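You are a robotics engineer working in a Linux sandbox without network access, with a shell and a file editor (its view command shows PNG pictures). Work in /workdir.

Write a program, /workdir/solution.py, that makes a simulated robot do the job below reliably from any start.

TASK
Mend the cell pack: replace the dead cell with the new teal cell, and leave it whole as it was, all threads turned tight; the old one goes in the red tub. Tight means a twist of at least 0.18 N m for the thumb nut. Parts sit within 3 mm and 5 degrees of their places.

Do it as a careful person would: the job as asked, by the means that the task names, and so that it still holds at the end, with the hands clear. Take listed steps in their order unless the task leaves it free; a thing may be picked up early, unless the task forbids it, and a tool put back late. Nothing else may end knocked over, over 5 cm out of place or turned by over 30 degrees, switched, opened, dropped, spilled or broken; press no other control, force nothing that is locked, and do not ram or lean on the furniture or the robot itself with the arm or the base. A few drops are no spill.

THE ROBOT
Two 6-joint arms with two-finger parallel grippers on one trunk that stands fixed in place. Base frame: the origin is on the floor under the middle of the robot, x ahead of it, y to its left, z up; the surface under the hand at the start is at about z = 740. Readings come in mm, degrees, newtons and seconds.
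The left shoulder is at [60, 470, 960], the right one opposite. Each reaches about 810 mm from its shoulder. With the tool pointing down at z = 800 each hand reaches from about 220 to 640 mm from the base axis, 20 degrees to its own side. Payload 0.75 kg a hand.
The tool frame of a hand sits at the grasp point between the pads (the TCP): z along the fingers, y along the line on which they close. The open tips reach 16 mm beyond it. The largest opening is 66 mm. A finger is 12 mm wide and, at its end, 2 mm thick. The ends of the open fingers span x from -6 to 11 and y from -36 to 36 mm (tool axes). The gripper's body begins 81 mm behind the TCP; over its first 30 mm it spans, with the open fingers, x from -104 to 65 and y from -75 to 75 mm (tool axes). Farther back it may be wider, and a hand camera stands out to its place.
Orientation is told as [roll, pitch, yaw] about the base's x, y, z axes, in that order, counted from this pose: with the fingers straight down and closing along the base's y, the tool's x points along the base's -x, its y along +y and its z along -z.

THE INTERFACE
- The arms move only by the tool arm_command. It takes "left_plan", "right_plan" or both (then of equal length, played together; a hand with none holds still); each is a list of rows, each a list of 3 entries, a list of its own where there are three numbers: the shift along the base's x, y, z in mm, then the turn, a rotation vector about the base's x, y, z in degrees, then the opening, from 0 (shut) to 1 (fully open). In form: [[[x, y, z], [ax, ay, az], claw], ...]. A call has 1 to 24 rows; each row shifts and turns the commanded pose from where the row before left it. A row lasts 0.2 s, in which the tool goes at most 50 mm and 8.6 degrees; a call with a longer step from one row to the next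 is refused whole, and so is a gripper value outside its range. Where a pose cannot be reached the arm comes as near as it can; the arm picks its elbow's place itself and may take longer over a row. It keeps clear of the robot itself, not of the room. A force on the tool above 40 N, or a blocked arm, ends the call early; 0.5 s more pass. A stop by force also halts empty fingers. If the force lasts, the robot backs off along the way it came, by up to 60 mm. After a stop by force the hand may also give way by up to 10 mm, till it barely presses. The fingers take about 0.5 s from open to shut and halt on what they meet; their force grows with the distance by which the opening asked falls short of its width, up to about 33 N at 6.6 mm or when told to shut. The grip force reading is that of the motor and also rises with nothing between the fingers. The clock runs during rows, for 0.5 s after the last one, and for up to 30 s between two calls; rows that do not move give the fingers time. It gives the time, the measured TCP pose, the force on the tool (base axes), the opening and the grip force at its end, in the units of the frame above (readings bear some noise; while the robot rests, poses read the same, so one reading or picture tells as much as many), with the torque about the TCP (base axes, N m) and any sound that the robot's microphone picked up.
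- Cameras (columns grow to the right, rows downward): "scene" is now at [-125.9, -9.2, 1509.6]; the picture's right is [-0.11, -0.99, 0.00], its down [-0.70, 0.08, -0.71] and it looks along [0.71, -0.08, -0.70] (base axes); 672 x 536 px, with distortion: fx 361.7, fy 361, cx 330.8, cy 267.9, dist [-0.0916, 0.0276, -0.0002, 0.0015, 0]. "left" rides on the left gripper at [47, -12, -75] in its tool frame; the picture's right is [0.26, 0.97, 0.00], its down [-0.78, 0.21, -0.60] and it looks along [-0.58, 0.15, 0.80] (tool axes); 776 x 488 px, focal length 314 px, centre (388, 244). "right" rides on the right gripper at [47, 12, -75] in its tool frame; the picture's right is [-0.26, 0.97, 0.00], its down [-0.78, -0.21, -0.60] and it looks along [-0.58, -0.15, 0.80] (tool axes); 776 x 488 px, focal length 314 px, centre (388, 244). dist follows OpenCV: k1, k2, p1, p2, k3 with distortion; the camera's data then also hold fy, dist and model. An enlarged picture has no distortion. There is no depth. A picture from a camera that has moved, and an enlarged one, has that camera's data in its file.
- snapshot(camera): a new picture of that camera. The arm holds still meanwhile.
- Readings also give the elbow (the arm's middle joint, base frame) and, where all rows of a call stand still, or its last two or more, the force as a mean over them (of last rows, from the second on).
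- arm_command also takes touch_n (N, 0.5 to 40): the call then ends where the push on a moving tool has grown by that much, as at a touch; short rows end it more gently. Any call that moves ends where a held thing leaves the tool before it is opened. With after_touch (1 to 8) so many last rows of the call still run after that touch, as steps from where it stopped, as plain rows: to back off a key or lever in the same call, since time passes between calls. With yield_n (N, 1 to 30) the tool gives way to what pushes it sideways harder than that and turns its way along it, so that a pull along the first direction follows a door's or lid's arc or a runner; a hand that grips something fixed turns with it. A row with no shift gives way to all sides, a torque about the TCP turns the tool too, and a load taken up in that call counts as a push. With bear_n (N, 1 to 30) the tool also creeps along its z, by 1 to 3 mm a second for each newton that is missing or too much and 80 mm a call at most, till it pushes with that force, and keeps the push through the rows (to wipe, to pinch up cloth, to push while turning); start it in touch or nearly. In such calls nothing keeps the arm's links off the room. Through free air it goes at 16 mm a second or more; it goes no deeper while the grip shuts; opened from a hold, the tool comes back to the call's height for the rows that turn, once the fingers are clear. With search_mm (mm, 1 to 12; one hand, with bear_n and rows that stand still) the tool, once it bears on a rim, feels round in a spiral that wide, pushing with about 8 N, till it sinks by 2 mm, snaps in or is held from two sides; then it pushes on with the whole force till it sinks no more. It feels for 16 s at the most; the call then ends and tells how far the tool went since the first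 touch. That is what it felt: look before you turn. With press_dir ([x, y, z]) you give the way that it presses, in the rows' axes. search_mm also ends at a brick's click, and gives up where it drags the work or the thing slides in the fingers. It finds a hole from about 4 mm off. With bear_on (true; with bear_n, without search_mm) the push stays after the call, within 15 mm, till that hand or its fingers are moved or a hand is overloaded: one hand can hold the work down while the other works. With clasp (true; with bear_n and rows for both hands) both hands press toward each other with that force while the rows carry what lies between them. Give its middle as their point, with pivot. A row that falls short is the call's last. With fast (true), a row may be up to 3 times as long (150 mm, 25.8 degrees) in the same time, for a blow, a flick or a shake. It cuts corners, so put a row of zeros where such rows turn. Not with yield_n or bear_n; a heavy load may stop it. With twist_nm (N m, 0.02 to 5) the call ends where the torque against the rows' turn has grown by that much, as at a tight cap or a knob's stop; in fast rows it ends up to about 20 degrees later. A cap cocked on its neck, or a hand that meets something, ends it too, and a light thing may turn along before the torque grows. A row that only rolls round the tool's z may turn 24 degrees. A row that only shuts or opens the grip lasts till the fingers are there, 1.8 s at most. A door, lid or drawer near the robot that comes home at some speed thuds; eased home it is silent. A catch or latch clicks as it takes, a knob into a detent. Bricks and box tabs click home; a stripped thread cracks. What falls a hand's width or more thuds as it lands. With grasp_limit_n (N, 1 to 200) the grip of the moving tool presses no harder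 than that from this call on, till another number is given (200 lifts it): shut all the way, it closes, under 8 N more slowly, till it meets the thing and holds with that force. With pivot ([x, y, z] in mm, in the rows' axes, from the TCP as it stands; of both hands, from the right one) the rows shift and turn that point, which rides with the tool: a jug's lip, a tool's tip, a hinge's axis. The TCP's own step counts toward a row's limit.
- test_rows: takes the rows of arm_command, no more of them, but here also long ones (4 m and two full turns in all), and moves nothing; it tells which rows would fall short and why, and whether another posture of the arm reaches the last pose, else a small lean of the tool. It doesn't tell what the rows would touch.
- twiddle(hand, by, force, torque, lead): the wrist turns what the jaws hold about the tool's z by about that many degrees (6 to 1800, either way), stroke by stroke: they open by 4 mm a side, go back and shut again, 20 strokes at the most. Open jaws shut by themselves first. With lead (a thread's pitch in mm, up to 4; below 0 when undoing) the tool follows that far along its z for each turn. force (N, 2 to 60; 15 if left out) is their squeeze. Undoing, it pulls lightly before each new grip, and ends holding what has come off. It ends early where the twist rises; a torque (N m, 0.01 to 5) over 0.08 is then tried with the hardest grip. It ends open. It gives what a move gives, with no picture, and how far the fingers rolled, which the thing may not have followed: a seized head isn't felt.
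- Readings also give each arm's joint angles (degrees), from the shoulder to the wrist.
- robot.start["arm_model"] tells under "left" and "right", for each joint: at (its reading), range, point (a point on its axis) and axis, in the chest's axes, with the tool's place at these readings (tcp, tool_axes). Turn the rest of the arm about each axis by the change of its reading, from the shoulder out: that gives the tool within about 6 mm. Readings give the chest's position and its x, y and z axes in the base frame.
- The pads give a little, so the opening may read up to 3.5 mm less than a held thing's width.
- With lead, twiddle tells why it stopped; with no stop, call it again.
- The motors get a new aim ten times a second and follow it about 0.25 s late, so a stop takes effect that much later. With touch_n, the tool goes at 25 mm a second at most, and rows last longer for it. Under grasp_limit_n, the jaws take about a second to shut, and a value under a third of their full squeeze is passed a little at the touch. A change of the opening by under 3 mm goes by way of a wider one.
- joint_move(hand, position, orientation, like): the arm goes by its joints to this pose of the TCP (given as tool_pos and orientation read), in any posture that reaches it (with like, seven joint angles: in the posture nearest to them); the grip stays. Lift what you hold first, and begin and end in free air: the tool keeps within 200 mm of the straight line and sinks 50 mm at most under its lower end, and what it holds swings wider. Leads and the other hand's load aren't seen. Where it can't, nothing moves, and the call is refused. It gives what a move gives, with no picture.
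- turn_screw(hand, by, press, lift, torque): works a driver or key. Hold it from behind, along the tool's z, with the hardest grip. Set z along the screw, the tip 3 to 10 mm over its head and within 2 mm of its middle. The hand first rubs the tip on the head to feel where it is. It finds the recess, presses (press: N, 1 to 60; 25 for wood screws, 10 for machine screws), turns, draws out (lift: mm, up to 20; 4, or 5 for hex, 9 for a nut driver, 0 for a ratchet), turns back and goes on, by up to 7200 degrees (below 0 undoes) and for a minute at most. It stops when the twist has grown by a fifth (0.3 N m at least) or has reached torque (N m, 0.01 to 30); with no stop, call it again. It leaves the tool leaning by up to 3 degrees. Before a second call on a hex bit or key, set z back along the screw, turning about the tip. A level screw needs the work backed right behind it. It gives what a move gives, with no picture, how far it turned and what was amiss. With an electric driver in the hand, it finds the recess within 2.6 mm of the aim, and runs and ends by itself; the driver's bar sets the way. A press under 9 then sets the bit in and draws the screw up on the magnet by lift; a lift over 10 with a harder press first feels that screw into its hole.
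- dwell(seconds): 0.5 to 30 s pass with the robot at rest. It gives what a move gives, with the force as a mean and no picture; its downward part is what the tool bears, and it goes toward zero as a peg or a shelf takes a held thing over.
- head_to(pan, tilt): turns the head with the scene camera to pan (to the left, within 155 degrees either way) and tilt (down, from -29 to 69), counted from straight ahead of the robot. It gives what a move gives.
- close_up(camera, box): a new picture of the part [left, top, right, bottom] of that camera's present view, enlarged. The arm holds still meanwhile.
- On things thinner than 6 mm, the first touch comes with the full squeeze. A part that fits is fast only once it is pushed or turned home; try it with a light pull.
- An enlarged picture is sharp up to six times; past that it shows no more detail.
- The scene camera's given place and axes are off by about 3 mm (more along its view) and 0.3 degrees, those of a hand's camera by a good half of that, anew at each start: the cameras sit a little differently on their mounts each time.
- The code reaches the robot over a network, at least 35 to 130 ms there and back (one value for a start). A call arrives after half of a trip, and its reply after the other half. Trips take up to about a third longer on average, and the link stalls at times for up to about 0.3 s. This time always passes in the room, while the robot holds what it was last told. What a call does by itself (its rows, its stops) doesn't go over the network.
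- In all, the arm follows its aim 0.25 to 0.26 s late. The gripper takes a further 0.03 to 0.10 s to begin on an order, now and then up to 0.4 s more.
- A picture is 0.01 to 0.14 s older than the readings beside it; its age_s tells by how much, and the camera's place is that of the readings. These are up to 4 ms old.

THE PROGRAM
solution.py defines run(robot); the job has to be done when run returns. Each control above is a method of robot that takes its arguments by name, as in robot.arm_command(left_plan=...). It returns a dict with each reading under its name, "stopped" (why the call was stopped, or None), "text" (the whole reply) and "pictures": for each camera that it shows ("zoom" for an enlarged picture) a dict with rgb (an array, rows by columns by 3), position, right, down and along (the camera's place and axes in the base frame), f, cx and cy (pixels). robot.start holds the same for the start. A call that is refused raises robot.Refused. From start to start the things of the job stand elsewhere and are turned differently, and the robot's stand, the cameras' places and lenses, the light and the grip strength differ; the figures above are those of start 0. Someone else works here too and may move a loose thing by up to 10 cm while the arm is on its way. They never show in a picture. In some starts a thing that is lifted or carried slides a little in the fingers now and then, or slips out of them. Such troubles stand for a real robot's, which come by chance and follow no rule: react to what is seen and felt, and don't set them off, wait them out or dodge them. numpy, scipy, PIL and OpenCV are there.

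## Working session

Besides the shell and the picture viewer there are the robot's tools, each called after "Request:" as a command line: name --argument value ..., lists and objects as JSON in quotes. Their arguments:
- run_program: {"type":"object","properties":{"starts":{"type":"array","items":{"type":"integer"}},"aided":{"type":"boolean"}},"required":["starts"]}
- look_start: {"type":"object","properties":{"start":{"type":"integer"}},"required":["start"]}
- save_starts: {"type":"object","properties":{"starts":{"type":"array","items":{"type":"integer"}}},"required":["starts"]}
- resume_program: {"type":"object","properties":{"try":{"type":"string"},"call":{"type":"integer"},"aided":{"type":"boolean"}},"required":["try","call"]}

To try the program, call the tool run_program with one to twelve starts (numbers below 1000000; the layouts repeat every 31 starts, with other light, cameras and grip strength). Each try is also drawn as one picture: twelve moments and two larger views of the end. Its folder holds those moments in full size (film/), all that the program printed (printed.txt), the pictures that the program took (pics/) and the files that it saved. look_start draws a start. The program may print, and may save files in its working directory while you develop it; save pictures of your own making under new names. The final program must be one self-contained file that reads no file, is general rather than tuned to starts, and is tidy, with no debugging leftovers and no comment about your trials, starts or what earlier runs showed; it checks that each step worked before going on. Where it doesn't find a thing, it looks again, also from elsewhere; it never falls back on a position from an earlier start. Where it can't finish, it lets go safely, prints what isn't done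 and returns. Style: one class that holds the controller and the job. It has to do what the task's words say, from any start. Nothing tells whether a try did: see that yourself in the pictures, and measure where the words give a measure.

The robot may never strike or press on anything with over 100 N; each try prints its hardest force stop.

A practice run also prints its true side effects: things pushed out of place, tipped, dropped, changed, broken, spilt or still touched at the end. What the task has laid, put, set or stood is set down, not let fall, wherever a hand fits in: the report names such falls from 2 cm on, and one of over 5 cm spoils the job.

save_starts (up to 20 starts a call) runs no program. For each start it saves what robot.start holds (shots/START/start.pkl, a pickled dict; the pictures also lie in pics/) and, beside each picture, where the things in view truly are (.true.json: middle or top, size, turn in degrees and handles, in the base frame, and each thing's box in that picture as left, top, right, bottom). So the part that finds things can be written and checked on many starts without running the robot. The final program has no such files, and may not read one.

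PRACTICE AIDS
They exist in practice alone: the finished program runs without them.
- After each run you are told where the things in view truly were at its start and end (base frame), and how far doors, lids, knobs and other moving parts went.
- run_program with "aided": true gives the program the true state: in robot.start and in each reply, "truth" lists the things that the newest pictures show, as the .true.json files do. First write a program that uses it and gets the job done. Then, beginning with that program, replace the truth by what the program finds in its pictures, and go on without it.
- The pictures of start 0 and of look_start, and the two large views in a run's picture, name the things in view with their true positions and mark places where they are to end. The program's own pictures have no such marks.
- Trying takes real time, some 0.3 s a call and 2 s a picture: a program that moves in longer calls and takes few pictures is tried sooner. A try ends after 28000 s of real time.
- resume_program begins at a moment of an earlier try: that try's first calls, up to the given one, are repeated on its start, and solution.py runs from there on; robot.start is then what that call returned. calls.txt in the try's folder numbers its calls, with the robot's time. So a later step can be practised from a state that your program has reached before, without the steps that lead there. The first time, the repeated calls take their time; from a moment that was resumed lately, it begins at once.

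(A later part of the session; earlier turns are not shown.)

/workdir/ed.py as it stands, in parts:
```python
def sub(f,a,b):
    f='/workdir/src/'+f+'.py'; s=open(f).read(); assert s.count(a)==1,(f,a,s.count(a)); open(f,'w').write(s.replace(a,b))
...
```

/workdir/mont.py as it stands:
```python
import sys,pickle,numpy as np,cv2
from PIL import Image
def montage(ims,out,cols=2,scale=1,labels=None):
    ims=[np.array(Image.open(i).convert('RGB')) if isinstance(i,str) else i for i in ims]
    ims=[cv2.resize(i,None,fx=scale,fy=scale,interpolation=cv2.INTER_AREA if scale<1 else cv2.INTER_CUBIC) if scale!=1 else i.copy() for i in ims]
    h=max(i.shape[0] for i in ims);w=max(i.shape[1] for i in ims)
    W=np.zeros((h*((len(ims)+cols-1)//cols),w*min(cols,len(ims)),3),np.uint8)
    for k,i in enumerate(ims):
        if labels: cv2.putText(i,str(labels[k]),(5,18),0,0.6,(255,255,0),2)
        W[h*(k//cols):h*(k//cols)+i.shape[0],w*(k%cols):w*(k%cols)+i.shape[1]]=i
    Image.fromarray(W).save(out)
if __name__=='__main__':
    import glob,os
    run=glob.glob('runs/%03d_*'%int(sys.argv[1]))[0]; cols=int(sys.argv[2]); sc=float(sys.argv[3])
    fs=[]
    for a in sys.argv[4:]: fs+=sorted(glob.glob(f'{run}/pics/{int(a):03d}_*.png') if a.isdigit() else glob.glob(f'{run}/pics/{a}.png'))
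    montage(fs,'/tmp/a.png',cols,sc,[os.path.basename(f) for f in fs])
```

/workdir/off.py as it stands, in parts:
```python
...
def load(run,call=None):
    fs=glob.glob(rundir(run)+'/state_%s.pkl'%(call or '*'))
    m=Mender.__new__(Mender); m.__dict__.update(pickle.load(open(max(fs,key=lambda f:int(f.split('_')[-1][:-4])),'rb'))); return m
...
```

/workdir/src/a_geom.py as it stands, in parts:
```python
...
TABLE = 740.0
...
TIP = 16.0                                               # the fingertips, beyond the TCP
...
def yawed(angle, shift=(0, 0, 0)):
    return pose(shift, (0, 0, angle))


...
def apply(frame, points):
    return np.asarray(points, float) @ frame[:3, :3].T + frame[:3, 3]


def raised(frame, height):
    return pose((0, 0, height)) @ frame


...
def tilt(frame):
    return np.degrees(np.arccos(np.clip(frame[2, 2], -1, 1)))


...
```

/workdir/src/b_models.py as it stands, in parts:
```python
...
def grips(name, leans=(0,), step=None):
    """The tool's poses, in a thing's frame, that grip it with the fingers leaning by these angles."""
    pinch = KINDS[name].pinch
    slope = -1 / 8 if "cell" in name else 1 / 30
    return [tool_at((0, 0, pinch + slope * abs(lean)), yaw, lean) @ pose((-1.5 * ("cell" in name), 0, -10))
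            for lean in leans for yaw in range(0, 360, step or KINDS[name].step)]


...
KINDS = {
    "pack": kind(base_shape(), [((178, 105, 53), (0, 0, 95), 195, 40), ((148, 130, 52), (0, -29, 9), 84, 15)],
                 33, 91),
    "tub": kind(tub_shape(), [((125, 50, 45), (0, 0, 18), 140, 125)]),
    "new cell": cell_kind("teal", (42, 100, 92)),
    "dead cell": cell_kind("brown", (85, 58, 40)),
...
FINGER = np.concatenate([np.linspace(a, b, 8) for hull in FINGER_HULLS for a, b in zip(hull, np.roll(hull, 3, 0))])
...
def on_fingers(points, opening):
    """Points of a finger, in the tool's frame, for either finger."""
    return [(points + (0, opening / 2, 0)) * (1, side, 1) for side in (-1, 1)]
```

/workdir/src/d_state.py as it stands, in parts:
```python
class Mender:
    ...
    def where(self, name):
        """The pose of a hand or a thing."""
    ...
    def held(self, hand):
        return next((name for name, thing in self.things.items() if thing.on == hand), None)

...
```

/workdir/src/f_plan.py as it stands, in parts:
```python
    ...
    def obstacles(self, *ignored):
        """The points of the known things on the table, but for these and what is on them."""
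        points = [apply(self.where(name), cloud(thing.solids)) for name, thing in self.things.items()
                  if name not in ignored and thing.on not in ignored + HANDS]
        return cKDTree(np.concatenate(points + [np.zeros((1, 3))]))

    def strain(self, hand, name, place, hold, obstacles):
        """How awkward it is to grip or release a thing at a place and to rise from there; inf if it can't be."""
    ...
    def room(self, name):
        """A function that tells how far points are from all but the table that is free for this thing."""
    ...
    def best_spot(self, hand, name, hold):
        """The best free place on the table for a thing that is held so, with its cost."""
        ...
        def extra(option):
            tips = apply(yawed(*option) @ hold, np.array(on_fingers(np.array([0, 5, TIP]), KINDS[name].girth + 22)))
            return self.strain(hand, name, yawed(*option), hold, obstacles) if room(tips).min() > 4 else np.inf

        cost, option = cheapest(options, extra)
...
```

```bash
cd /workdir && cat src/e_move.py src/x_dev.py exp.py; cat off.py; cat t30.py
```

```text
    # ------------------------------------------------------------ moving

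    def take(self, reading):
        """Take in the readings that a call gave back."""
        self.reading = reading
        for hand, arm in self.arms.items():
            angles = np.array(reading[hand + "_joint angles"])[JOINTS]
            tool, rates = self.chain(hand, angles)
            # The tool's pose is read more finely than the joints are.
            angles = angles + np.linalg.solve(rates.T @ rates + np.eye(6), rates.T @ gap(self.read_tool(hand), tool))
            keep = np.exp(-norm(angles - arm.angles) / 40)
            slot = self.slots[hand, "drift"]
            self.state[slot] *= keep
            self.doubt[slot] *= keep
            self.doubt[:, slot] *= keep
            self.loosen((hand, "drift"), DRIFT * np.sqrt(1 - keep ** 2))
            arm.angles = angles
        return reading

    def solve(self, hand, goal, angles=None):
        """The joint readings that put the tool truly at the goal, or None if it is out of reach."""
        arm = self.arms[hand]
        angles = arm.angles if angles is None else angles
        for _ in range(30):
            tool, rates = self.true_tool(hand, angles)
            miss = gap(goal, tool)
            if norm(miss) < 0.02:
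                within = (angles > arm.limits[:, 0] + 1).all() and (angles < arm.limits[:, 1] - 1).all()
                return angles if within else None
            step = np.linalg.solve(rates.T @ rates + 1e-3 * np.eye(6), rates.T @ miss)
            angles = angles + step * min(1, 25 / np.abs(step).max())
        return None

    def command(self, hand, aims, **options):
        """Send the motors' aims, one row each, dividing steps that are too long; whether all rows ran."""
        arm = self.arms[hand]
        longest = 3 if options.get("fast") else 1
        ends = [arm.aim]
        for aim in aims:
            step = gap(self.chain(hand, aim)[0], self.chain(hand, ends[-1])[0])
            parts = int(max(norm(step[:3]) / 45, norm(step[3:]) / 8, max(abs(aim - ends[-1])) / 8) / longest) + 1
            ends += list(np.linspace(ends[-1], aim, parts + 1)[1:])
        for first in range(1, len(ends), 24):
            rows = []
            for arm.aim in ends[first:first + 24]:
                step = gap(self.chain(hand, arm.aim)[0], arm.sent)
                shift, turn = step[:3].round(1), step[3:].round(2)
                arm.sent[:3, :3] = pose(turn=turn)[:3, :3] @ arm.sent[:3, :3]
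                arm.sent[:3, 3] += shift
                rows.append([shift.tolist(), turn.tolist(), float(arm.claw)])
            stopped = self.take(self.robot.arm_command(**{hand + "_plan": rows}, **options))["stopped"]
            if stopped:
                arm.aim = arm.angles + self.trailing(hand, arm.angles)[0]
                arm.sent = self.chain(hand, arm.aim)[0]
                arm.unsure += np.diag(np.square([0] * 6 + REBASED))
            name = self.held(hand)
            if name and self.reading[hand + "_opening"] < 8:
                self.hand_over(name, None, [5] * 6)
                raise Mishap("the %s has slipped from the fingers" % name, name)
            if stopped and "torque grew" in stopped:
                return False
            if stopped:
                raise Mishap("the %s arm was %s" % (hand, stopped))
        return True

    def trailing(self, hand, angles):
        """By how much the joints trail their aims: the steady part, and the part that opposes their way."""
        reach = -np.degrees(self.chain(hand, angles)[1][2, 1]) / 400
        shoulder = np.eye(6)[1]
        return self.arms[hand].offset - 1.25 * reach * shoulder, SLACK + 0.85 * reach * shoulder

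    def lag(self, hand):
        arm = self.arms[hand]
        return arm.aim - self.trailing(hand, arm.angles)[0] - arm.angles

    def follow(self, hand, path, free=True, **options):
        """Lead the joints along a path, each aim ahead by what friction holds that joint back."""
        arm = self.arms[hand]
        start = before = arm.angles
        slack = self.trailing(hand, start)[1]
        lead, aims = np.clip(self.lag(hand), -slack, slack), []
        for angles in path:
            steady, slack = self.trailing(hand, angles)
            lead = np.where(np.abs(angles - before) > 0.02, slack * np.sign(angles - before), lead)
            aims.append(angles + steady + lead)
            before = angles
        done = self.command(hand, aims + aims[-1:], **options)
        if done and free:
            self.adapt(hand, self.lag(hand) - lead, np.abs(arm.angles - start) > 0.4)
        return done

    def adapt(self, hand, surplus, moved):
        """Put what the moved joints trail too much down to their offsets and to the error of the aim."""
        arm = self.arms[hand]
        tool, rates = self.chain(hand, arm.angles)
        effects = np.c_[np.eye(6), inv(rates)[:, :3], inv(rates)[:, 3:] @ tool[:3, :3]]
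        arm.unsure += np.diag([0.06] * 9 + [0.01] * 3) ** 2
        shared = arm.unsure @ effects[moved].T
        gain = shared @ inv(effects[moved] @ shared + 0.3 ** 2 * np.eye(moved.sum()))
        change = gain @ np.clip(surplus, -1.5, 1.5)[moved]
        arm.unsure -= gain @ shared.T
        arm.offset, arm.aim = arm.offset + change[:6], arm.aim - effects[:, 6:] @ change[6:]
        arm.sent = self.chain(hand, arm.aim)[0]

    def line(self, hand, goals, step):
        """The joints' path for straight moves of the tool to a goal, or through several, in steps of so many mm."""
        start, path, angles = self.where(hand), [], None
        for goal in np.reshape(goals, (-1, 4, 4)):
            way = gap(goal, start)
            for share in np.linspace(0, 1, int(max(norm(way[:3]) / step, norm(way[3:]) / min(step, 7))) + 2)[1:]:
                between = pose(turn=share * way[3:]) @ start
                between[:3, 3] = start[:3, 3] + share * way[:3]
                angles = self.solve(hand, between, angles)
                if angles is None:
                    raise Mishap("the %s hand cannot reach its goal" % hand)
                path.append(angles)
            start = goal
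        return path

    def move(self, hand, goal, step=25, **options):
        return self.follow(hand, self.line(hand, goal, step), **options)

    def settle(self, hand, goal, within=1.0, beyond=TIP, weights=np.diag([1, 1, 0.6, 0.6, 0.6, 1]), tries=10):
        """Edge the tool toward the goal till the weighted miss of a point so far beyond the TCP is small.

        A joint that breaks loose stops a little at random, so only those move that do more good than harm.
        """
        arm = self.arms[hand]
        for left in range(tries, -1, -1):
            tool, rates = self.true_tool(hand, arm.angles)
            miss = weights @ gap(goal @ pose((0, 0, beyond)), tool @ pose((0, 0, beyond)))
            if norm(miss) < within * (1.5 - 0.5 * left / tries) or not left:
                return
            rates[:3] += np.cross(np.radians(rates[3:].T), beyond * tool[:3, 2]).T
            rates = weights @ rates
            steps = [np.linalg.solve((rates * use).T @ (rates * use) + 0.02 * np.eye(6), (rates * use).T @ miss)
                     for use in itertools.product((1, 0), repeat=6) if any(use)]
            step = min(steps, key=lambda s: np.hypot(norm(miss - rates @ s), norm(rates * SCATTER * (s != 0))))
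            steady, slack = self.trailing(hand, arm.angles)
            way = np.sign(step)
            aim = arm.angles + steady + step + way * slack
            run_up = aim - way * (np.abs(step) < 0.4) * (2 * slack + np.abs(step) + 0.6)
            start = arm.angles
            self.command(hand, [run_up] * 2 + [aim] * 2)
            self.adapt(hand, start + step - arm.angles, way != 0)

    def grip(self, hand, opening, **options):
        """Set the jaws to this opening; gives the opening that they come to."""
        arm = self.arms[hand]
        arm.claw = min(opening / SPAN, 1)
        self.command(hand, [arm.aim] * 2, **options)
        return self.reading[hand + "_opening"]

    def roll(self, hand, opening, to, rows, **options):
        """Set the jaws, then turn the last joint alone to this angle (anticlockwise from above is up)."""
        arm = self.arms[hand]
        arm.claw = opening / SPAN
        return self.command(hand, np.linspace(arm.aim, np.r_[arm.aim[:5], to * arm.sense], rows), fast=True, **options)

    def load(self, hand):
        """The points of what a hand holds, in the tool's frame."""
        name = self.held(hand)
        return apply(inv(self.where(hand)) @ self.where(name), KINDS[name].points) if name else np.zeros((0, 3))

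    def rise(self, hand):
        top = aloft(self.where(hand), self.load(hand))
        if top[2, 3] > self.where(hand)[2, 3] + 6:
            self.move(hand, top, 15)

    def travel(self, hand, goal):
        """Rise above all things and swing over to the goal, staying that high."""
        self.rise(hand)
        start, load = self.arms[hand].angles, self.load(hand)
        goal = aloft(goal, load)
        end = self.solve(hand, goal, self.posture(hand, goal)[0])
        if end is None:
            raise Mishap("the %s hand cannot reach its goal" % hand)
        path = []
        for angles in np.linspace(start, end, int(np.abs((end - start) / (4, 4, 5, 7, 7, 7)).max()) + 3)[1:]:
            higher = self.solve(hand, aloft(self.true_tool(hand, angles)[0], load), angles)
            path.append(angles if higher is None else higher)
        self.follow(hand, path)

    def make_way(self, busy=None):
        """Park the hands, but for the busy one, beside their shoulders."""
        for hand, arm in self.arms.items():
            goal = tool_at(arm.shoulder + (200, 90 * np.sign(arm.shoulder[1]), 110), 0)
            if hand != busy and norm(gap(goal, self.where(hand))) > 30:
                self.travel(hand, goal)

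# ======== development hooks
import pickle as _pk, time as _time, os as _os, glob as _glob, traceback as _tb
from PIL import Image as _Im
np.set_printoptions(precision=2, suppress=True, linewidth=200)
class _Count:
    def __init__(s, r, n=0): s._r = r; s.n = n; s.start = r.start; s.Refused = r.Refused; s.truth = None; s.log = []
    def __getattr__(s, k):
        f = getattr(s._r, k)
        def g(**kw):
            s.n += 1
            if s.n > 1100 or _time.process_time() > 450: raise TimeoutError('dev limit')
            r = f(**kw)
            if r.get('truth'): s.truth = r['truth']
            extra = [l for l in r['text'].split('\n') if not l.startswith(('t:', 'left_', 'right_', 'chest', 'head pan', 'left joints', 'right joints', 'taken', 'stops so far', 'stopped in')) and 'times; it has' not in l]
            if extra or r['stopped']: print('  !', s.n, k, r['stopped'], extra)
            return r
        return g
_fit = fit
_cur = {}
def fit(view, expected, doubt, trace):
    t = _time.process_time(); r = _fit(view, expected, doubt, trace); m = _cur['m']
    if r is None: print('  fit', m.robot.n, view.camera, _cur.get('name'), 'None')
    else: print('  fit', m.robot.n, view.camera, _cur.get('name'), '%.0f %.2f' % (r.merit, r.share), '' if r.doubt is doubt[0] else 'WIDE', own_gap(r.frame, expected).round(1))
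    T = r.frame if r else expected; mk = trace(T, 4)
    im = np.clip(view.smooth, 0, 255).astype(np.uint8).copy(); sc = 1
    if len(mk.points):
        p = pixels(view, apply(T, mk.points)); e, ok = find_edges(view, T, mk, 2.5); d = norm(e - p, axis=1)
        for a, o, dd in zip(p, ok, d): cv2.circle(im, tuple(np.round(a * 16).astype(int)), 12, (0, 255, 0) if o and dd < 1.2 else (255, 0, 255), -1, cv2.LINE_AA, 4)
    _os.makedirs('fits', exist_ok=True); _Im.fromarray(im).save('fits/%04d_%s.jpg' % (m.robot.n, str(_cur.get('name')).replace(' ', '_')), quality=88)
    return r
class Dev(Mender):
    def learn(self, view, name, *a):
        _cur['name'] = name; _cur['m'] = self
        return Mender.learn(self, view, name, *a)
    def dump(self):
        d = {k: v for k, v in self.__dict__.items() if k != 'robot'}
        d['reading'] = {k: v for k, v in d['reading'].items() if k != 'pictures'}
        return d
    def make_view(self, camera, picture):
        _os.makedirs('views', exist_ok=True)
        p = dict(picture); p['rgb'] = cv2.imencode('.png', np.asarray(p['rgb']))[1]
        _pk.dump((camera, p, {k: v for k, v in self.dump().items() if k not in ('head', 'clutter', 'ground')}, self.robot.truth), open('views/%04d.pkl' % self.robot.n, 'wb'))
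        return Mender.make_view(self, camera, picture)
    def mark(self, tag):
        print('MARK', tag, self.robot.n, 't', self.reading['t']); _pk.dump(self.dump(), open('state_%d.pkl' % self.robot.n, 'wb'))
    def command(self, hand, aims, **o):
        r = Mender.command(self, hand, aims, **o); a = self.arms[hand]
        self.robot.log.append((self.robot.n, hand, _cur.get('mode'), len(aims), a.aim.copy(), a.angles.copy(), a.offset.copy()))
        return r
    def settle(self, hand, goal, *a, **k):
        n = self.robot.n; e = gap(goal, self.where(hand)); _cur['mode'] = 'settle'
        r = Mender.settle(self, hand, goal, *a, **k); _cur['mode'] = None
        print('  settle', n, self.robot.n - n, e[:3].round(1), gap(goal, self.where(hand)).round(1)); return r
    def show(self, h, tag=''):
        r = self.reading; T = inv(self.where('pack')) @ self.where(h); a = self.arms[h]
        print(tag, self.robot.n, r['t'], 'in pack', T[:3, 3], 'z', T[:2, 2] * 57.3, 'yaw %.1f' % heading(-T[:3, 0]), 'F', r[h + '_contact_force'], r[h + '_moment'], 'o', r[h + '_opening'], r[h + '_grip_force'], 'lag', self.lag(h))
    def truth(self, *names):
        for t in self.robot.truth or []:
            if t['name'] in names: print('   truth', t['name'], t.get('centre'), t['yaw'], t.get('tilt'), t.get('foot_top_z'))
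    def mark_step(self, i, text):
        self.at = i; self.mark('%d %s' % (i, text))
def _traced(name, fmt):
    f = getattr(Mender, name)
    def g(self, *a, **k):
        t = _time.process_time(); r = f(self, *a, **k)
        s = fmt(self, a, r)
        if s is not None: print(' ', name, self.robot.n, *s, '%.1fs' % (_time.process_time() - t))
        return r
    setattr(Dev, name, g)
def _p(T): return None if T is None else '%s yaw %.0f lean %.0f' % (T[:3, 3].round(), heading(T[:3, 1]) - 90, min(tilt(T), 180 - tilt(T)))
def _inpack(m, h): T = inv(m.where('pack')) @ m.where(h); return T[:3, 3].round(1)
_traced('descend', lambda m, a, r: (a[0], _p(m.where(a[0])), m.arms[a[0]].angles.round()))
_traced('find', lambda m, a, r: (a[0], a[0] in m.things and (m.things[a[0]].on, _p(m.where(a[0])))))
_traced('seize', lambda m, a, r: (m.reading[a[0] + '_opening'], m.reading[a[0] + '_grip_force']))
_traced('best_spot', lambda m, a, r: (a[0], a[1], '%.1f' % r[0], _p(r[1])))
_traced('best_in_tub', lambda m, a, r: (_p(r),))
_traced('best_for_pack', lambda m, a, r: (gap(r, m.where('pack')).round(),))
_traced('dip', lambda m, a, r: (m.off_place(m.held(a[0]))[:5],))
_traced('rub', lambda m, a, r: (m.off_place(m.held(a[0]))[:5],))
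_traced('tealness', lambda m, a, r: ['%d:%.2f' % (len(x), np.median(x) if x else 0) for x in r])
_traced('roll', lambda m, a, r: (_inpack(m, a[0]), 'J6 %.0f' % m.arms[a[0]].angles[5], 'Mz', m.reading[a[0] + '_moment'][2], 'o', m.reading[a[0] + '_opening']))
0 and _traced('move', lambda m, a, r: (m.reading[a[0] + '_contact_force'], gap(a[1], m.where(a[0])).round(1)) if abs(m.reading[a[0] + '_opening'] - 33) < 2 and not m.held(a[0]) else None)
def job(m, first=0, last=99):
    for i, (text, *step) in enumerate(m.steps()):
        if first <= i < last: m.mark_step(i, text); m.persist(*step)
def run(robot):
    import sys; out=sys.stdout; sys.stdout=open('log.txt','w',buffering=1)
    if RESUME:
        m = Dev.__new__(Dev); m.__dict__.update(_pk.load(open(_glob.glob('/workdir/runs/%s/state_%d.pkl' % RESUME)[0], 'rb'))); m.robot = _Count(robot, RESUME[1])
    else:
        m = Dev(_Count(robot))
    try: experiment(m)
    except Exception as e: _tb.print_exc(file=sys.stdout); print('EXC',repr(e),file=out)
    m.mark('end'); _pk.dump(m.robot.log, open('moves.pkl', 'wb')); print('cpu', _time.process_time())
    sys.stdout.close(); sys.stdout=out
RESUME=None
def experiment(m): job(m)
import pickle,glob,sys,numpy as np
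src=''.join(open(f).read() for f in sorted(glob.glob('/workdir/src/[a-w]_*.py')))
exec(src)
np.set_printoptions(precision=2,suppress=True,linewidth=200,sign=' ',floatmode='fixed')
def rundir(n): return glob.glob('/workdir/runs/%03d_start%s'%(n if isinstance(n,tuple) else (n,'*')))[0]
def load(run,call=None):
    fs=glob.glob(rundir(run)+'/state_%s.pkl'%(call or '*'))
    m=Mender.__new__(Mender); m.__dict__.update(pickle.load(open(max(fs,key=lambda f:int(f.split('_')[-1][:-4])),'rb'))); return m
def loadview(run,call):
    cam,p,d,truth=pickle.load(open(rundir(run)+'/views/%04d.pkl'%call,'rb')); p['rgb']=cv2.imdecode(p['rgb'],1)
    m=Mender.__new__(Mender); m.__dict__.update(d); v=m.make_view(cam,p); v.rgb=p['rgb']; m.tr=truth
    return m,v
from mont import montage
def rectify(m,v,frame,z,xr,yr,k=6):
    X,Y=np.meshgrid(np.arange(xr[0],xr[1],1/k),np.arange(yr[1],yr[0],-1/k))
    p=pixels(v,apply(inv(m.eye(v))@frame,np.stack([X,Y,0*X+z],-1)))
    im=cv2.remap(v.rgb,p.astype(np.float32),None,cv2.INTER_CUBIC)
    for x in range(int(np.ceil(xr[0]/10))*10,int(xr[1]),10):
        u=int((x-xr[0])*k); cv2.line(im,(u,0),(u,8),(255,255,0)); cv2.putText(im,str(x),(u-10,20),0,.35,(255,255,0))
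        for y in range(int(np.ceil(yr[0]/10))*10,int(yr[1]),10): cv2.circle(im,(u,int((yr[1]-y)*k)),1,(255,255,0),-1)
    return im
def tune(views,name,shape,p0,free,part=None,iters=4,verbose=True):
    """views: list of (m,v); adjusts shape parameters together with each view's pose"""
    from scipy.optimize import least_squares
    p=dict(p0); part=part or name
    frames=[inv(m.eye(v))@m.where(name) for m,v in views]
    for it in range(iters):
        S=shape(p); dS=[(shape({**p,k:p[k]+1})-S) for k in free]; A=[];b=[]
        for i,(m,v) in enumerate(views):
            m.things[part].solids=S; tr=m.tracer(v,name); mk=tr(frames[i],3); e,ok=find_edges(v,frames[i],mk,(5,4,3,2.5)[min(it,3)])
            P,N,e=mk.points[ok],mk.normals[ok],e[ok]; miss=((pixels(v,apply(frames[i],P))-e)*N).sum(1); R=pixel_rates(v,frames[i],P,N)
            L=apply(inv(m.where(part))@m.where(name),P); lo,hi=S[:,1:4],S[:,4:7]; sh=(L[:,None]-lo)/np.maximum(hi-lo,1e-6)
            onb=(np.abs(sh)<1e-4)|(np.abs(sh-1)<1e-4); ins=((sh>-1e-4)&(sh<1+1e-4)).all(2); rad=np.abs(norm(sh[...,:2]-.5,axis=2)-.5)<1e-4
            own=ins&np.where(S[:,0]>0,rad,onb.sum(2)>=2); j=own.argmax(1); has=own.any(1); s=sh[np.arange(len(j)),j]
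            D=np.stack([((d[j,1:4]*(1-s)+d[j,4:7]*s)*R[:,:3]).sum(1)*has for d in dS],1)
            a=np.zeros((len(P),6*len(views))); a[:,6*i:6*i+6]=R; A.append(np.c_[D,a]); b.append(miss)
            if it==iters-1 and verbose: print('share %.2f'%((np.abs(miss)<1.2).sum()/len(ok)),len(ok),end='; ')
        A=np.vstack(A);b=np.concatenate(b);x=np.zeros(A.shape[1])
        for _ in range(8):
            w=1/(1+((A@x+b)/(1.5 if it<2 else .8))**2)**2; H=A.T@(A*w[:,None])+np.eye(len(x))*.3; x=-np.linalg.solve(H,A.T@(w*b))
        for k,d in zip(free,x): p[k]+=d
        for i in range(len(views)): frames[i]=frames[i]@nudge(x[len(free)+6*i:][:6])
    print({k:(round(p[k],2),round(float(s),2)) for k,s in zip(free,np.sqrt(np.diag(inv(H))))})
    return p,frames
def overlay(m,v,name,T=None,sc=1):
    T=inv(m.eye(v))@m.where(name) if T is None else T; mk=m.tracer(v,name)(T,4); im=cv2.resize(v.rgb,None,fx=sc,fy=sc,interpolation=cv2.INTER_CUBIC)
    if len(mk.points):
        p=pixels(v,apply(T,mk.points)); e,ok=find_edges(v,T,mk,2.5); d=norm(e-p,axis=1)
        for a,o,dd in zip((p+.5)*sc-.5,ok,d): cv2.circle(im,tuple(np.round(a*16).astype(int)),14,(0,255,0) if o and dd<1.2 else (255,0,255),-1,cv2.LINE_AA,4)
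    return im
def drawmap(m,extra=()):
    g=m.ground.reshape(MAP_SHAPE); im=np.stack([g*100+30]*3,-1).astype(np.uint8)
    def ix(p): 
        i=np.clip(((np.atleast_2d(p)[:,:2]-MAP[0,:2])/MAP_STEP).round().astype(int),0,np.array(MAP_SHAPE)-1); return i[:,0],i[:,1]
    for n,t in m.things.items():
        if t.on is None: im[ix(apply(m.where(n),cloud(t.solids)))]=(200,60,60)
    for n,T in extra:
        if T is not None: im[ix(apply(T,KINDS[n].points))]=(60,60,220)
    a=np.radians(np.arange(0,360,.3))
    for r in (300,HANDY): im[ix(m.arms[m.main].shoulder[:2]+r*np.c_[np.cos(a),np.sin(a)])]=(0,160,0)
    return np.ascontiguousarray(im[::-1,::-1][30:,:330])
from off import *
ims=[];L=[]
r=int(sys.argv[1])
for s in map(int,sys.argv[2:]):
    m=load((r,s)); ims.append(drawmap(m,m.reserved.items())); L.append(s)
montage(ims,'/tmp/a.png',3,1.5,L)
```

```bash
cd /workdir && cat > t31.py <<'E'
from off import *
for s in (22,27):
    m=load((30,s)); h=m.main
    hold=inv(m.where('board'))@m.where(h)
    print(s,h,m.held(h),hold[:3,3],tilt(hold))
    tool=m.reserved['board']@hold
    f=apply(tool,np.concatenate(on_fingers(FINGER,KINDS['board'].girth+22)))
    print(f[:,2].min()-TABLE, m.strain(h,'board',m.reserved['board'],hold,m.obstacles('board')))
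    print(grips('board')[0][:3,3])
E
python3 t31.py; ./lg 30_25 | grep -n -A14 -B14 "left the tool" | cut -c1-220
```

```text
22 left board [-1.54 -0.20 13.63] 179.31883287071983
-2.6924695915016628 inf
[-0.00  0.00 14.50]
27 left board [-1.26 -0.18 13.43] 179.54525741970963
-2.764066056200477 inf
[-0.00  0.00 14.50]
260- settle 402 0 [-0.5 -0.3 -1.1] [-0.5 -0.3 -1.1 -0.4 -0.2 0.1]
261- descend 402 left [442. 208. 864.] yaw -231 lean 0 [35. 29. 87. -1. 64. 164.] 0.0s
262- roll 404 [96.7 0.3 123.7] J6 -163 Mz 0.1 o 23.8 0.0s
263- roll 405 [96.3 -0.3 124.1] J6 164 Mz 0.01 o 39.8 0.0s
264- roll 407 [97.3 -0.4 123.7] J6 -163 Mz 0.02 o 23.4 0.0s
265- roll 408 [96.2 -0.5 124.2] J6 164 Mz 0.02 o 39.7 0.0s
266- roll 410 [99.8 -0.4 124.] J6 -163 Mz 0.03 o 23.2 0.0s
267- roll 411 [96.3 -0.4 124.] J6 164 Mz 0.02 o 40.0 0.0s
268- settle 411 1 [-0.5 -0. -3.7] [0.4 -0.7 0.4 -0.4 -0.3 -0.1]
269- descend 412 left [441. 209. 860.] yaw -231 lean 1 [35. 29. 88. -1. 63. 164.] 0.0s
270- roll 414 [99.3 1.3 120.6] J6 -163 Mz -0.02 o 22.8 0.0s
271- roll 415 [96.4 0.6 121.1] J6 164 Mz 0.05 o 39.8 0.0s
272- roll 417 [99.4 -0.3 121.3] J6 -163 Mz 0.03 o 20.9 0.0s
273- roll 418 [96.8 0.2 121.3] J6 164 Mz -0.02 o 40.0 0.0s
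274: ! 420 arm_command stopped in row 9 (left hand): the held thing left the tool; the commanded pose is now the measured one []
275:the left arm was stopped in row 9 (left hand): the held thing left the tool; the commanded pose is now the measured one; trying again
276- fit 425 left pack 347 0.86 [2.4 4.7 -0.1 0. -0. 1.6]
277- fit 425 left second nut 47 0.88 [-0.3 0. -3.1 -0. -0. 0.]
278- fit 426 left pack 398 0.92 [-0.2 0.1 0.1 0. 0. 0.]
279- fit 426 left second nut 47 0.88 [0. 0. -0. 0. -0. -0.]
280- roll 428 [97. -7.3 146.8] J6 164 Mz 0.0 o 40.0 0.0s
281- settle 430 0 [0.4 -0.9 1.1] [0.4 -0.9 1.1 0. -0.2 -0.2]
282- descend 430 left [437. 214. 859.] yaw -231 lean 0 [35. 27. 90. -1. 62. 164.] 0.0s
283- roll 432 [96.6 0.6 118.1] J6 -164 Mz -0.04 o 24.2 0.0s
284- roll 433 [96.6 0.9 118.1] J6 163 Mz 0.03 o 40.1 0.0s
285- ! 435 arm_command stopped in row 24 (left hand): the torque grew by the amount asked; the commanded pose is now the measured one []
286- roll 435 [96.5 1.5 117.7] J6 -163 Mz -0.06 o 24.0 0.0s
287- fit 438 left pack 234 0.72 [0.7 1.5 -0.2 -0.1 -0.1 0.1]
288- fit 438 left second nut 52 0.95 [-0.1 -0.1 0.2 0. -0. -0.]
289- fit 442 left pack 420 0.92 [0.5 -1. -0.1 -0. -0. 0.1]
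```

```bash
cd /workdir && cat ed.py && python3 - <<'E'
from ed import *
sub('f_plan','''            tips = apply(yawed(*option) @ hold, np.array(on_fingers(np.array([0, 5, TIP]), KINDS[name].girth + 22)))
            return self.strain(hand, name, yawed(*option), hold, obstacles) if room(tips).min() > 4 else np.inf
''','''            place = raised(yawed(*option), 6)    # the fingertips may meet the table first
            tips = apply(place @ hold, np.array(on_fingers(np.array([0, 5, TIP]), KINDS[name].girth + 22)))
            return self.strain(hand, name, place, hold, obstacles) if room(tips).min() > 4 else np.inf
''')
E
cat > t31.py <<'E'
from off import *
for s in (22,27):
    m=load((30,s)); h=m.main
    hold=inv(m.where('board'))@m.where(h)
    print(m.best_spot(h,'board',hold))
E
python3 t31.py; cat mock.py; cat src/c_vision.py
```

```text
def sub(f,a,b):
    f='/workdir/src/'+f+'.py'; s=open(f).read(); assert s.count(a)==1,(f,a,s.count(a)); open(f,'w').write(s.replace(a,b))
def swap(f,name,new):
    """replace a whole def"""
    import re
    f='/workdir/src/'+f+'.py'; s=open(f).read()
    m=re.search(r'^( *)def %s\(.*?\n(?:(?:\1 .*)?\n)*'%name,s,re.M); assert m,name
    old=m.group(0); tail=old[len(old.rstrip('\n')):]
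    open(f,'w').write(s[:m.start()]+(new.strip('\n')+tail if new else '')+s[m.end():])
(np.float64(2.9367138916328273), array([[  0.87,  -0.50,   0.00, 470.00],
       [  0.50,   0.87,   0.00, 475.00],
       [  0.00,   0.00,   1.00, 740.00],
       [  0.00,   0.00,   0.00,   1.00]]))
(np.float64(2.2549390680526953), array([[ -0.00,   1.00,   0.00, 290.00],
       [ -1.00,  -0.00,   0.00,  10.00],
       [  0.00,   0.00,   1.00, 740.00],
       [  0.00,   0.00,   0.00,   1.00]]))
"""crude stand-in for the robot, for smoke tests: python3 mock.py START [first last]"""
import sys,os,pickle,json,glob,numpy as np
exec(open('/workdir/solution.py').read())
class Mock:
    class Refused(Exception): pass
    def __init__(s,n):
        s.start=pickle.load(open('/workdir/shots/%d/start.pkl'%n,'rb')); s.w=w=Mender(s); s.t=0; s.n=0; s.hook=lambda s:None
        T=json.load(open(glob.glob('/workdir/shots/%d/pics/*scene*.true.json'%n)[0])); T=T if isinstance(T,list) else T['things']; g=lambda n:[t for t in T if t['name']==n]
        b=g('cell pack base')[0]; c=max(g('teal cell'),key=lambda t:norm(np.array(t['centre'])-b['centre'])); tub=g('reject tub')[0]
        for k,t in (('pack',b),('tub',tub),('new cell',c)): w.note(k,None,yawed(t['yaw'],t['centre'][:2]+[TABLE]),[0]*6)
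        w.places['dead cell']=pose((13,0,13))
        for k,p in w.places.items(): w.note(k,'pack',p,[0]*6)
        w.places['new cell']=pose((13,0,13))
        w.note('good','pack',pose((0,0,13)),[0]*6,row_shape(x for x in SOCKETS if x!=13))
        w.note('sign',None,pose((0,0,TABLE)),[0]*6,np.array([(0,780,-300,0,790,700,220,190,190,190),(0,-900,-2000,0,300,2000,.1,70,80,90),(0,380,520,0,600,900,30,90,120,60)]))
        s.cmd={h:raised(tool_at(s.start[h+'_tool_pos'],0),10) for h in HANDS}; s.open={h:66. for h in HANDS}; s.turns={k:0. for k in NUTS}; s.grip={h:None for h in HANDS}
        s.head=Mender.camera_pose(s.start['pictures']['scene'])
    def reply(s,stopped=None,**pics):
        s.n+=1; s.hook(s); r=dict(s.start,t=s.t,stopped=stopped,text='t:',pictures=pics)
        for h,a in s.w.arms.items():
            T=s.w.where(h); r[h+'_tool_pos']=T[:3,3]; r[h+'_orientation']=Rotation.from_matrix((T@pose(turn=(0,180,0)))[:3,:3]).as_euler('xyz',degrees=True)
            r[h+'_joint angles']=np.insert(a.angles,2,0); r[h+'_opening']=s.open[h]; r[h+'_elbow']=apply(yawed(-a.angles[0]*a.sense,a.shoulder)@pose(turn=(0,a.angles[1]+11,0)),(0,0,308)).tolist()
        return r
    def release(s,h):
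        w=s.w; k=s.grip[h]; s.grip[h]=None
        if k is None or w.things[k].on!=h: return
        if k in w.places and norm(w.off_place(k)[:2])<3 and w.off_place(k)[2]<12:
            w.note(k,'pack',raised(w.places[k],6*(k in NUTS)),[0]*6); s.turns[k]=6.5
        else:
            T=w.where(k); rest=min(KINDS[k].rests,key=lambda r:abs(tilt(r)-tilt(T))); ax=2 if 45<tilt(rest)<135 else 0
            fall=apply(T,KINDS[k].points)[:,2].min()-TABLE
            if fall>15: print('MOCK fall',k,fall)
            w.note(k,None,yawed(heading(T[:3,ax]),(*T[:2,3],TABLE))@rest,[0]*6)
    def arm_command(s,twist_nm=None,fast=False,grasp_limit_n=None,**k):
        (key,rows),=k.items(); h=key[:-5]; w=s.w; a=w.arms[h]; assert 1<=len(rows)<=24
        for sh,tu,c in rows:
            assert norm(sh)<=50*(1+2*fast) and norm(tu)<=8.6*(1+2*fast) and 0<=c<=1,(sh,tu,c); json.dumps([sh,tu,c]); s.t+=.2
            if c*66>s.open[h]+.1: s.release(h)
            if not s.grip[h]:
                for k in KINDS:
                    if k in('tub','pack') or not c*66<KINDS[k].girth<s.open[h]: continue
                    p=apply(inv(w.where(h))@w.where(k),KINDS[k].points); p=p[(np.abs(p[:,0]-2)<6)&(p[:,2]<15.9)&(p[:,2]>-20)&(np.abs(p[:,1])<s.open[h]/2)]
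                    if len(p) and np.ptp(p[:,1])>KINDS[k].girth-6 and (not s.grip[h] or k!='board'):
                        s.grip[h]='pack' if k=='cover' and any(w.things[n].on=='pack' for n in NUTS) else k; g=KINDS[k].girth
                s.open[h]=g if s.grip[h] else c*66; k=s.grip[h]
                if k and not(k in NUTS and w.things[k].on=='pack'): w.hand_over(k,h,[0]*6)
            T=s.cmd[h]; T[:3,:3]=pose(turn=tu)[:3,:3]@T[:3,:3]; T[:3,3]+=sh
            q=w.solve(h,T)
            if q is None: print('MOCK unreachable'); continue
            st,sl=w.trailing(h,q); q=q-st; old=a.angles; z0=w.where(h)[2,3]; a.angles=np.clip(old,q-sl,q+sl); k=s.grip[h]
            if k in NUTS and w.things[k].on=='pack':
                s.turns[k]=min(s.turns[k]+(a.angles[5]-old[5])*a.sense/360,6.5); w.note(k,'pack',raised(w.places[k],max(s.turns[k],0)),[0]*6)
                if s.turns[k]<-.02 and twist_nm: s.turns[k]=0; s.cmd[h]=w.chain(h,a.angles+st)[0]@nudge([2,1,1,.3,.3,1.5]); return s.reply('the torque grew')
                if s.turns[k]>6.39 and w.where(h)[2,3]>z0+1 and not fast: w.hand_over(k,h,[0]*6)
        return s.reply()
    def head_to(s,pan,tilt):
        s.head=yawed(pan,s.head[:3,3])@pose(turn=(0,90+tilt,0))@yawed(-90); return s.reply()
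    def picture(s,cam,f,W,H):
        w=s.w; v=SimpleNamespace(f=f,centre=np.array([W,H])/2-.5); rays=sight_lines(v,np.indices((H,W)).reshape(2,-1).T[:,::-1])
        col=cast([(inv(cam)@w.where(k),t.solids) for k,t in w.things.items()],rays)[1]; col[~col.any(1)]=110
        for k,c in dict(teal=(42,105,97),brown=(85,58,40),orange=(180,102,48)).items(): col[(col==COLOUR[k]).all(1)]=c
        return dict(rgb=cv2.GaussianBlur(col.reshape(H,W,3),(0,0),.6).astype(np.uint8),position=cam[:3,3],right=cam[:3,0],down=cam[:3,1],along=cam[:3,2],f=f,cx=W/2,cy=H/2)
    def snapshot(s,camera):
        return s.reply(**{camera:s.picture(s.head,361,672,536) if camera=='scene' else s.picture(s.w.where(camera)@s.w.arms[camera].mount,314,776,488)})
    def close_up(s,camera,box):
        d=np.r_[(np.array(box[:2])+box[2:])/2-(336,268),361]; R=np.eye(4); R[:3,:3]=Rotation.align_vectors([d/norm(d)],[[0,0,1]])[0].as_matrix()
        return s.reply(zoom=s.picture(s.head@R,norm(d)*672/(box[2]-box[0]),672,536))
if __name__=='__main__':
    import shutil; d='/tmp/mock%s'%sys.argv[1]; shutil.rmtree(d,ignore_errors=True); os.makedirs(d); os.chdir(d)
    r=Mock(int(sys.argv[1].split('_')[0]))
    if len(sys.argv)>2: exec(open('/workdir/'+sys.argv[2]).read())
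    run(r); w=r.w
    print({k:(t.on,round(norm(w.off_place(k)[:3]),1)) for k,t in w.things.items() if k in w.places},(inv(w.where('tub'))@w.where('dead cell'))[:3,3],r.turns)

# ---------------------------------------------------------------- outlines in pictures

def pixels(view, points):
    """Where points, given in the camera's frame, lie in its picture."""
    return view.centre + view.f * points[..., :2] / np.maximum(points[..., 2:], 1)


def sight_lines(view, spots):
    return np.c_[(spots - view.centre) / view.f, np.ones(len(spots))]


def sample(image, spots):
    grid = spots.reshape(len(spots), -1, 2).astype(np.float32)
    values = cv2.remap(image, grid, None, cv2.INTER_LINEAR, borderMode=cv2.BORDER_REPLICATE)
    return values.reshape(spots.shape[:-1] + image.shape[2:])


def in_sight(view, points):
    """Which points lie within the picture and not behind the robot itself."""
    spots = pixels(view, points)
    seen = (points[:, 2] > 20) & (spots > 3).all(1) & (spots < np.array(view.hidden.shape[::-1]) - 4).all(1)
    seen[seen] = ~view.hidden[spots[seen, 1].astype(int), spots[seen, 0].astype(int)]
    return seen


def cast(bodies, rays):
    """How far along each ray from the camera the first of the bodies lies, and its colour."""
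    depth = np.full(len(rays), np.inf)
    colour = np.tile(np.array(COLOUR["table"], float), (len(rays), 1))
    for frame, solids in bodies:
        eye, ways = inv(frame)[:3, 3], rays @ frame[:3, :3]
        ways = np.where(np.abs(ways) < 1e-9, 1e-9, ways)
        low, high = solids[:, 1:4] - eye, solids[:, 4:7] - eye
        a, b = low.min(0) / ways, high.max(0) / ways
        close = np.flatnonzero(np.minimum(a, b).max(1) <= np.maximum(a, b).min(1))
        ways, near, far = ways[close], -np.inf, np.inf
        for axis in range(3):
            a, b = low[:, axis] / ways[:, axis, None], high[:, axis] / ways[:, axis, None]
            near, far = np.maximum(near, np.minimum(a, b)), np.minimum(far, np.maximum(a, b))
        middle, radius = (low + high)[:, :2] / 2, (high - low)[:, 0] / 2
        flat = (ways[:, :2] ** 2).sum(1, keepdims=True)
        along = ways[:, :2] @ middle.T / flat
        square = along ** 2 - ((middle ** 2).sum(1) - radius ** 2) / flat
        half, is_round = np.sqrt(np.maximum(square, 0)), solids[:, 0] > 0
        near = np.where(is_round, np.where(square > 0, np.maximum(near, along - half), np.inf), near)
        far = np.where(is_round, np.minimum(far, along + half), far)
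        hits = np.where((near <= far) & (near > 0), near, np.inf)
        first = hits.min(1) < depth[close]
        depth[close[first]] = hits.min(1)[first]
        colour[close[first]] = solids[hits.argmin(1)[first], 7:]
    return depth, colour


def solid_edges(solid, eye, step):
    """Points along a solid's edges and contours, as fractions of its size, with their directions."""
    size = solid[4:7] - solid[1:4]
    levels = (0, 1) if size[2] > 0.3 else (1,)

    def spaced(length):
        count = int(length / step + 0.5)
        return (np.arange(count) + 0.5) / max(count, 1)

    def line(axis, corner):
        direction = np.eye(3)[axis]
        along = spaced(size[axis])[:, None]
        return np.array(corner) + along * direction, 0 * along + direction

    if not solid[0]:
        return ([line(0, (0, side, z)) for side in (0, 1) for z in levels]
                + [line(1, (side, 0, z)) for side in (0, 1) for z in levels]
                + [line(2, (x, y, 0)) for x in (0, 1) for y in (0, 1)])
    angle = spaced(max(np.pi * size[0], 8 * step)) * 2 * np.pi
    cos, sin = np.cos(angle), np.sin(angle)
    edges = [(np.stack([0.5 + cos / 2, 0.5 + sin / 2, 0 * cos + z], 1), np.stack([-sin, cos, 0 * cos], 1))
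             for z in levels]
    toward = eye[:2] - (solid[1:3] + solid[4:6]) / 2
    if norm(toward) > size[0] / 2:
        for side in (-1, 1):
            angle = np.arctan2(toward[1], toward[0]) + side * np.arccos(size[0] / 2 / norm(toward))
            edges.append(line(2, (0.5 + np.cos(angle) / 2, 0.5 + np.sin(angle) / 2, 0)))
    return edges


def across(view, frame, points, directions):
    """Unit normals, in the picture, of edges through these points."""
    run = pixels(view, apply(frame, points + 0.1 * directions)) - pixels(view, apply(frame, points))
    return run[:, ::-1] * (-1, 1) / (norm(run, axis=1, keepdims=True) + 1e-12)


def colour_key(before, after):
    """Weights under which the step from one colour to the other reads 1; hue counts most."""
    change = np.log(after + 40.0) - np.log(before + 40.0)
    key = change - 0.75 * change.mean(1, keepdims=True)
    return key / np.maximum((key * change).sum(1, keepdims=True), 0.01)


def outline(view, frame, own, others, spacing):
    """The colour edges that should show of a part that lies at `frame` before the camera.

    `own` lists its bodies, as (pose in the part, solids); `others` those that may hide or back it.
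    """
    points, directions = [], []
    for place, solids in own:
        eye = inv(frame @ place)[:3, 3]
        for solid in solids:
            low, high = solid[1:4], solid[4:7]
            step = spacing * max(norm((low + high) / 2 - eye), 40) / view.f
            shares, runs = map(np.concatenate, zip(*solid_edges(solid, eye, step)))
            points.append(apply(place, low + shares * (high - low)))
            directions.append(runs @ place[:3, :3].T)
    points, directions = np.concatenate(points), np.concatenate(directions)
    bodies = [(frame @ place, solids) for place, solids in own] + others
    ahead = apply(frame, points)
    seen = in_sight(view, ahead)
    seen[seen] = (1 - cast(bodies, ahead[seen])[0]) * norm(ahead[seen], axis=1) < 0.4
    points, spots = points[seen], pixels(view, ahead[seen])
    normals = across(view, frame, points, directions[seen])
    a, b, c, d = (cast(bodies, sight_lines(view, spots + side * normals))[1] for side in (-2.5, -0.5, 0.5, 2.5))
    plain = (a == b).all(1) & (c == d).all(1) & (b != c).any(1) & b.any(1) & c.any(1)
    return SimpleNamespace(points=points[plain], normals=normals[plain], keys=colour_key(b[plain], c[plain]))


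def find_edges(view, frame, marks, reach):
    """For each mark of an outline, the matching edge within so many pixels, and whether there is one."""
    spots, normals = pixels(view, apply(frame, marks.points)), marks.normals
    steps = np.arange(-reach - 1.5, reach + 1.6, 0.5)
    probe = spots[:, None] + steps[:, None] * normals[:, None]
    beside = (normals[:, ::-1] * (-1, 1))[:, None]
    colours = sum(sample(view.smooth, probe + side * beside) for side in (-1.5, 0, 1.5)) / 3
    profile = (np.log(colours + 40) * marks.keys[:, None]).sum(2)
    slope, steps = profile[:, 4:] - profile[:, :-4], steps[2:-2]
    inner = slope[:, 1:-1]
    peaks = (inner >= slope[:, :-2]) & (inner > slope[:, 2:]) & (inner > 0.12)
    merit = peaks * np.minimum(inner, 0.5) * np.exp(-(steps[1:-1] / reach) ** 2)
    rows, best = np.arange(len(spots)), merit.argmax(1) + 1
    # The logarithm shifts an edge toward its dark side, so the plain colours place it.
    profile = (colours * (marks.keys / (colours[rows, best + 2] + 40))[:, None]).sum(2)
    slope = profile[:, 4:] - profile[:, :-4]
    for _ in range(2):
        here = slope[rows, best]
        best = np.clip(best + (slope[rows, best + 1] > here) - (slope[rows, best - 1] > here), 1, len(steps) - 2)
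    a, b, c = slope[rows, best - 1], slope[rows, best], slope[rows, best + 1]
    offset = steps[best] + 0.5 * np.clip(0.5 * (a - c) / np.minimum(a - 2 * b + c, -1e-6), -0.5, 0.5)
    return spots + offset[:, None] * normals, merit.max(1) > 0


def pixel_rates(view, frame, points, normals):
    """How fast each point crosses its edge in the picture as the part shifts and turns."""
    ahead = apply(frame, points)
    depth = ahead[:, 2:]
    rate = view.f * np.c_[normals / depth, -(normals * ahead[:, :2]).sum(1, keepdims=True) / depth ** 2]
    rate = rate @ frame[:3, :3]
    return np.c_[rate, np.radians(np.cross(points, rate))]


def rough_fit(view, frame, marks, doubt, blur, random):
    """Search at random, from blurred to sharp, for the pose whose outline fits best."""
    root = np.linalg.cholesky(doubt)
    tries, scale, count = np.zeros((1, 6)), 1.0, 2500
    logs = np.log(view.smooth + 40)
    while True:
        image = cv2.GaussianBlur(logs, (0, 0), blur)
        tries = np.r_[tries, random.choice(tries, count) + scale * random.normal(size=(count, 6)) @ root.T]
        turns = Rotation.from_rotvec(tries[:, 3:], degrees=True).as_matrix()
        spots = pixels(view, apply(frame, marks.points @ turns.transpose(0, 2, 1) + tries[:, None, :3]))
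        step = sample(image, spots + blur * marks.normals) - sample(image, spots - blur * marks.normals)
        merit = np.clip((step * marks.keys).sum(2), -0.1, 0.4).mean(1)
        tries = tries[np.argsort(-merit)[:10]]
        if blur < 1.8:
            return frame @ nudge(tries[0])
        blur, scale, count = blur * 0.6, scale * 0.4, 700


def fine_fit(view, frame, trace, expected, doubt):
    """Draw an outline onto the edges near it. `trace` gives the outline for a pose."""
    prior = inv(doubt)
    for reach in (6, 4, 2.5):
        marks = trace(frame, 5)
        if len(marks.points) < 12:
            return None
        edges, found = find_edges(view, frame, marks, reach)
        points, normals, edges = marks.points[found], marks.normals[found], edges[found]
        for _ in range(5):
            miss = ((pixels(view, apply(frame, points)) - edges) * normals).sum(1)
            rates = pixel_rates(view, frame, points, normals)
            weights = 0.25 / (1 + (miss / (reach / 3)) ** 2) ** 2
            knowledge = rates.T @ (rates * weights[:, None])
            pull = rates.T @ (weights * miss) + prior @ own_gap(frame, expected)
            frame = frame @ nudge(-np.linalg.solve(knowledge + prior, pull))
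    matched = int((np.abs(miss) < 1.2).sum())
    return SimpleNamespace(frame=frame, knowledge=knowledge, share=matched / len(found),
                           merit=matched ** 2 / len(found), doubt=doubt)


def fit(view, expected, doubts, trace):
    """The best fit of an outline near the expected pose, or None if too little of it shows.

    As long as the fit is poor, the search widens from one of these covariances to the next.
    """
    marks = trace(expected, 8)
    if len(marks.points) < 8:
        return None
    rates = pixel_rates(view, expected, marks.points, marks.normals)
    random = np.random.default_rng(0)
    some = random.permutation(len(marks.points))[:200]
    marks = SimpleNamespace(points=marks.points[some], normals=marks.normals[some], keys=marks.keys[some])
    best = fine_fit(view, expected, trace, expected, doubts[0])
    for doubt in doubts:
        unsure = np.sqrt(np.mean(((rates @ doubt) * rates).sum(1)))
        for _ in range(4 if unsure > 5 else 1):
            if best and best.share > 0.93:
                return best
            start = rough_fit(view, expected, marks, doubt, np.clip(unsure / 3, 2, 8), random)
            other = fine_fit(view, start, trace, expected, doubt)
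            if other and (not best or other.merit > best.merit * (1 if doubt is doubts[0] else 1.15)):
                best = other
    return best


# ---------------------------------------------------------------- colours in pictures

def morph(mask, operation, radius):
    disc = cv2.getStructuringElement(cv2.MORPH_ELLIPSE, (2 * radius + 1, 2 * radius + 1))
    return cv2.morphologyEx(mask.astype(np.float32), operation, disc)


def silhouette(view, shapes, margin):
    """Where the hulls of these sets of points, given in the camera's frame, cover its picture."""
    mask = np.zeros(view.smooth.shape[:2], np.uint8)
    for points in shapes:
        if points[:, 2].min() > 1:
            cv2.fillConvexPoly(mask, cv2.convexHull(pixels(view, points).round().astype(np.int32)), 1)
    return morph(mask, cv2.MORPH_DILATE, margin) > 0


def larger(mask, area):
    """The pieces of a mask that have more pixels than this."""
    _, labels, stats, _ = cv2.connectedComponentsWithStats(mask.astype(np.uint8), connectivity=4)
    return (stats[labels, cv2.CC_STAT_AREA] > area) & (labels > 0)


def coloured(view, colour):
    """Where the picture has this colour, once its brightest parts are taken for white."""
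    balanced = view.smooth * 190 / np.percentile(view.smooth, 98, axis=(0, 1))
    tones = np.log((balanced + 10) / (np.array(colour) + 10))
    shade = tones.mean(2)
    unlike = np.hypot(norm(tones - shade[..., None], axis=2), 0.3 * shade)
    return (unlike < 0.12 + 0.4 * np.std(np.log(np.array(colour) + 10))) & ~view.hidden


def blobs(mask):
    """The pixels of each piece of a mask."""
    mask = morph(morph(mask, cv2.MORPH_CLOSE, 2), cv2.MORPH_OPEN, 1)
    count, labels = cv2.connectedComponents(larger(mask, 40).astype(np.uint8))
    return [np.argwhere(labels == label)[:, ::-1] for label in range(1, count)]
```

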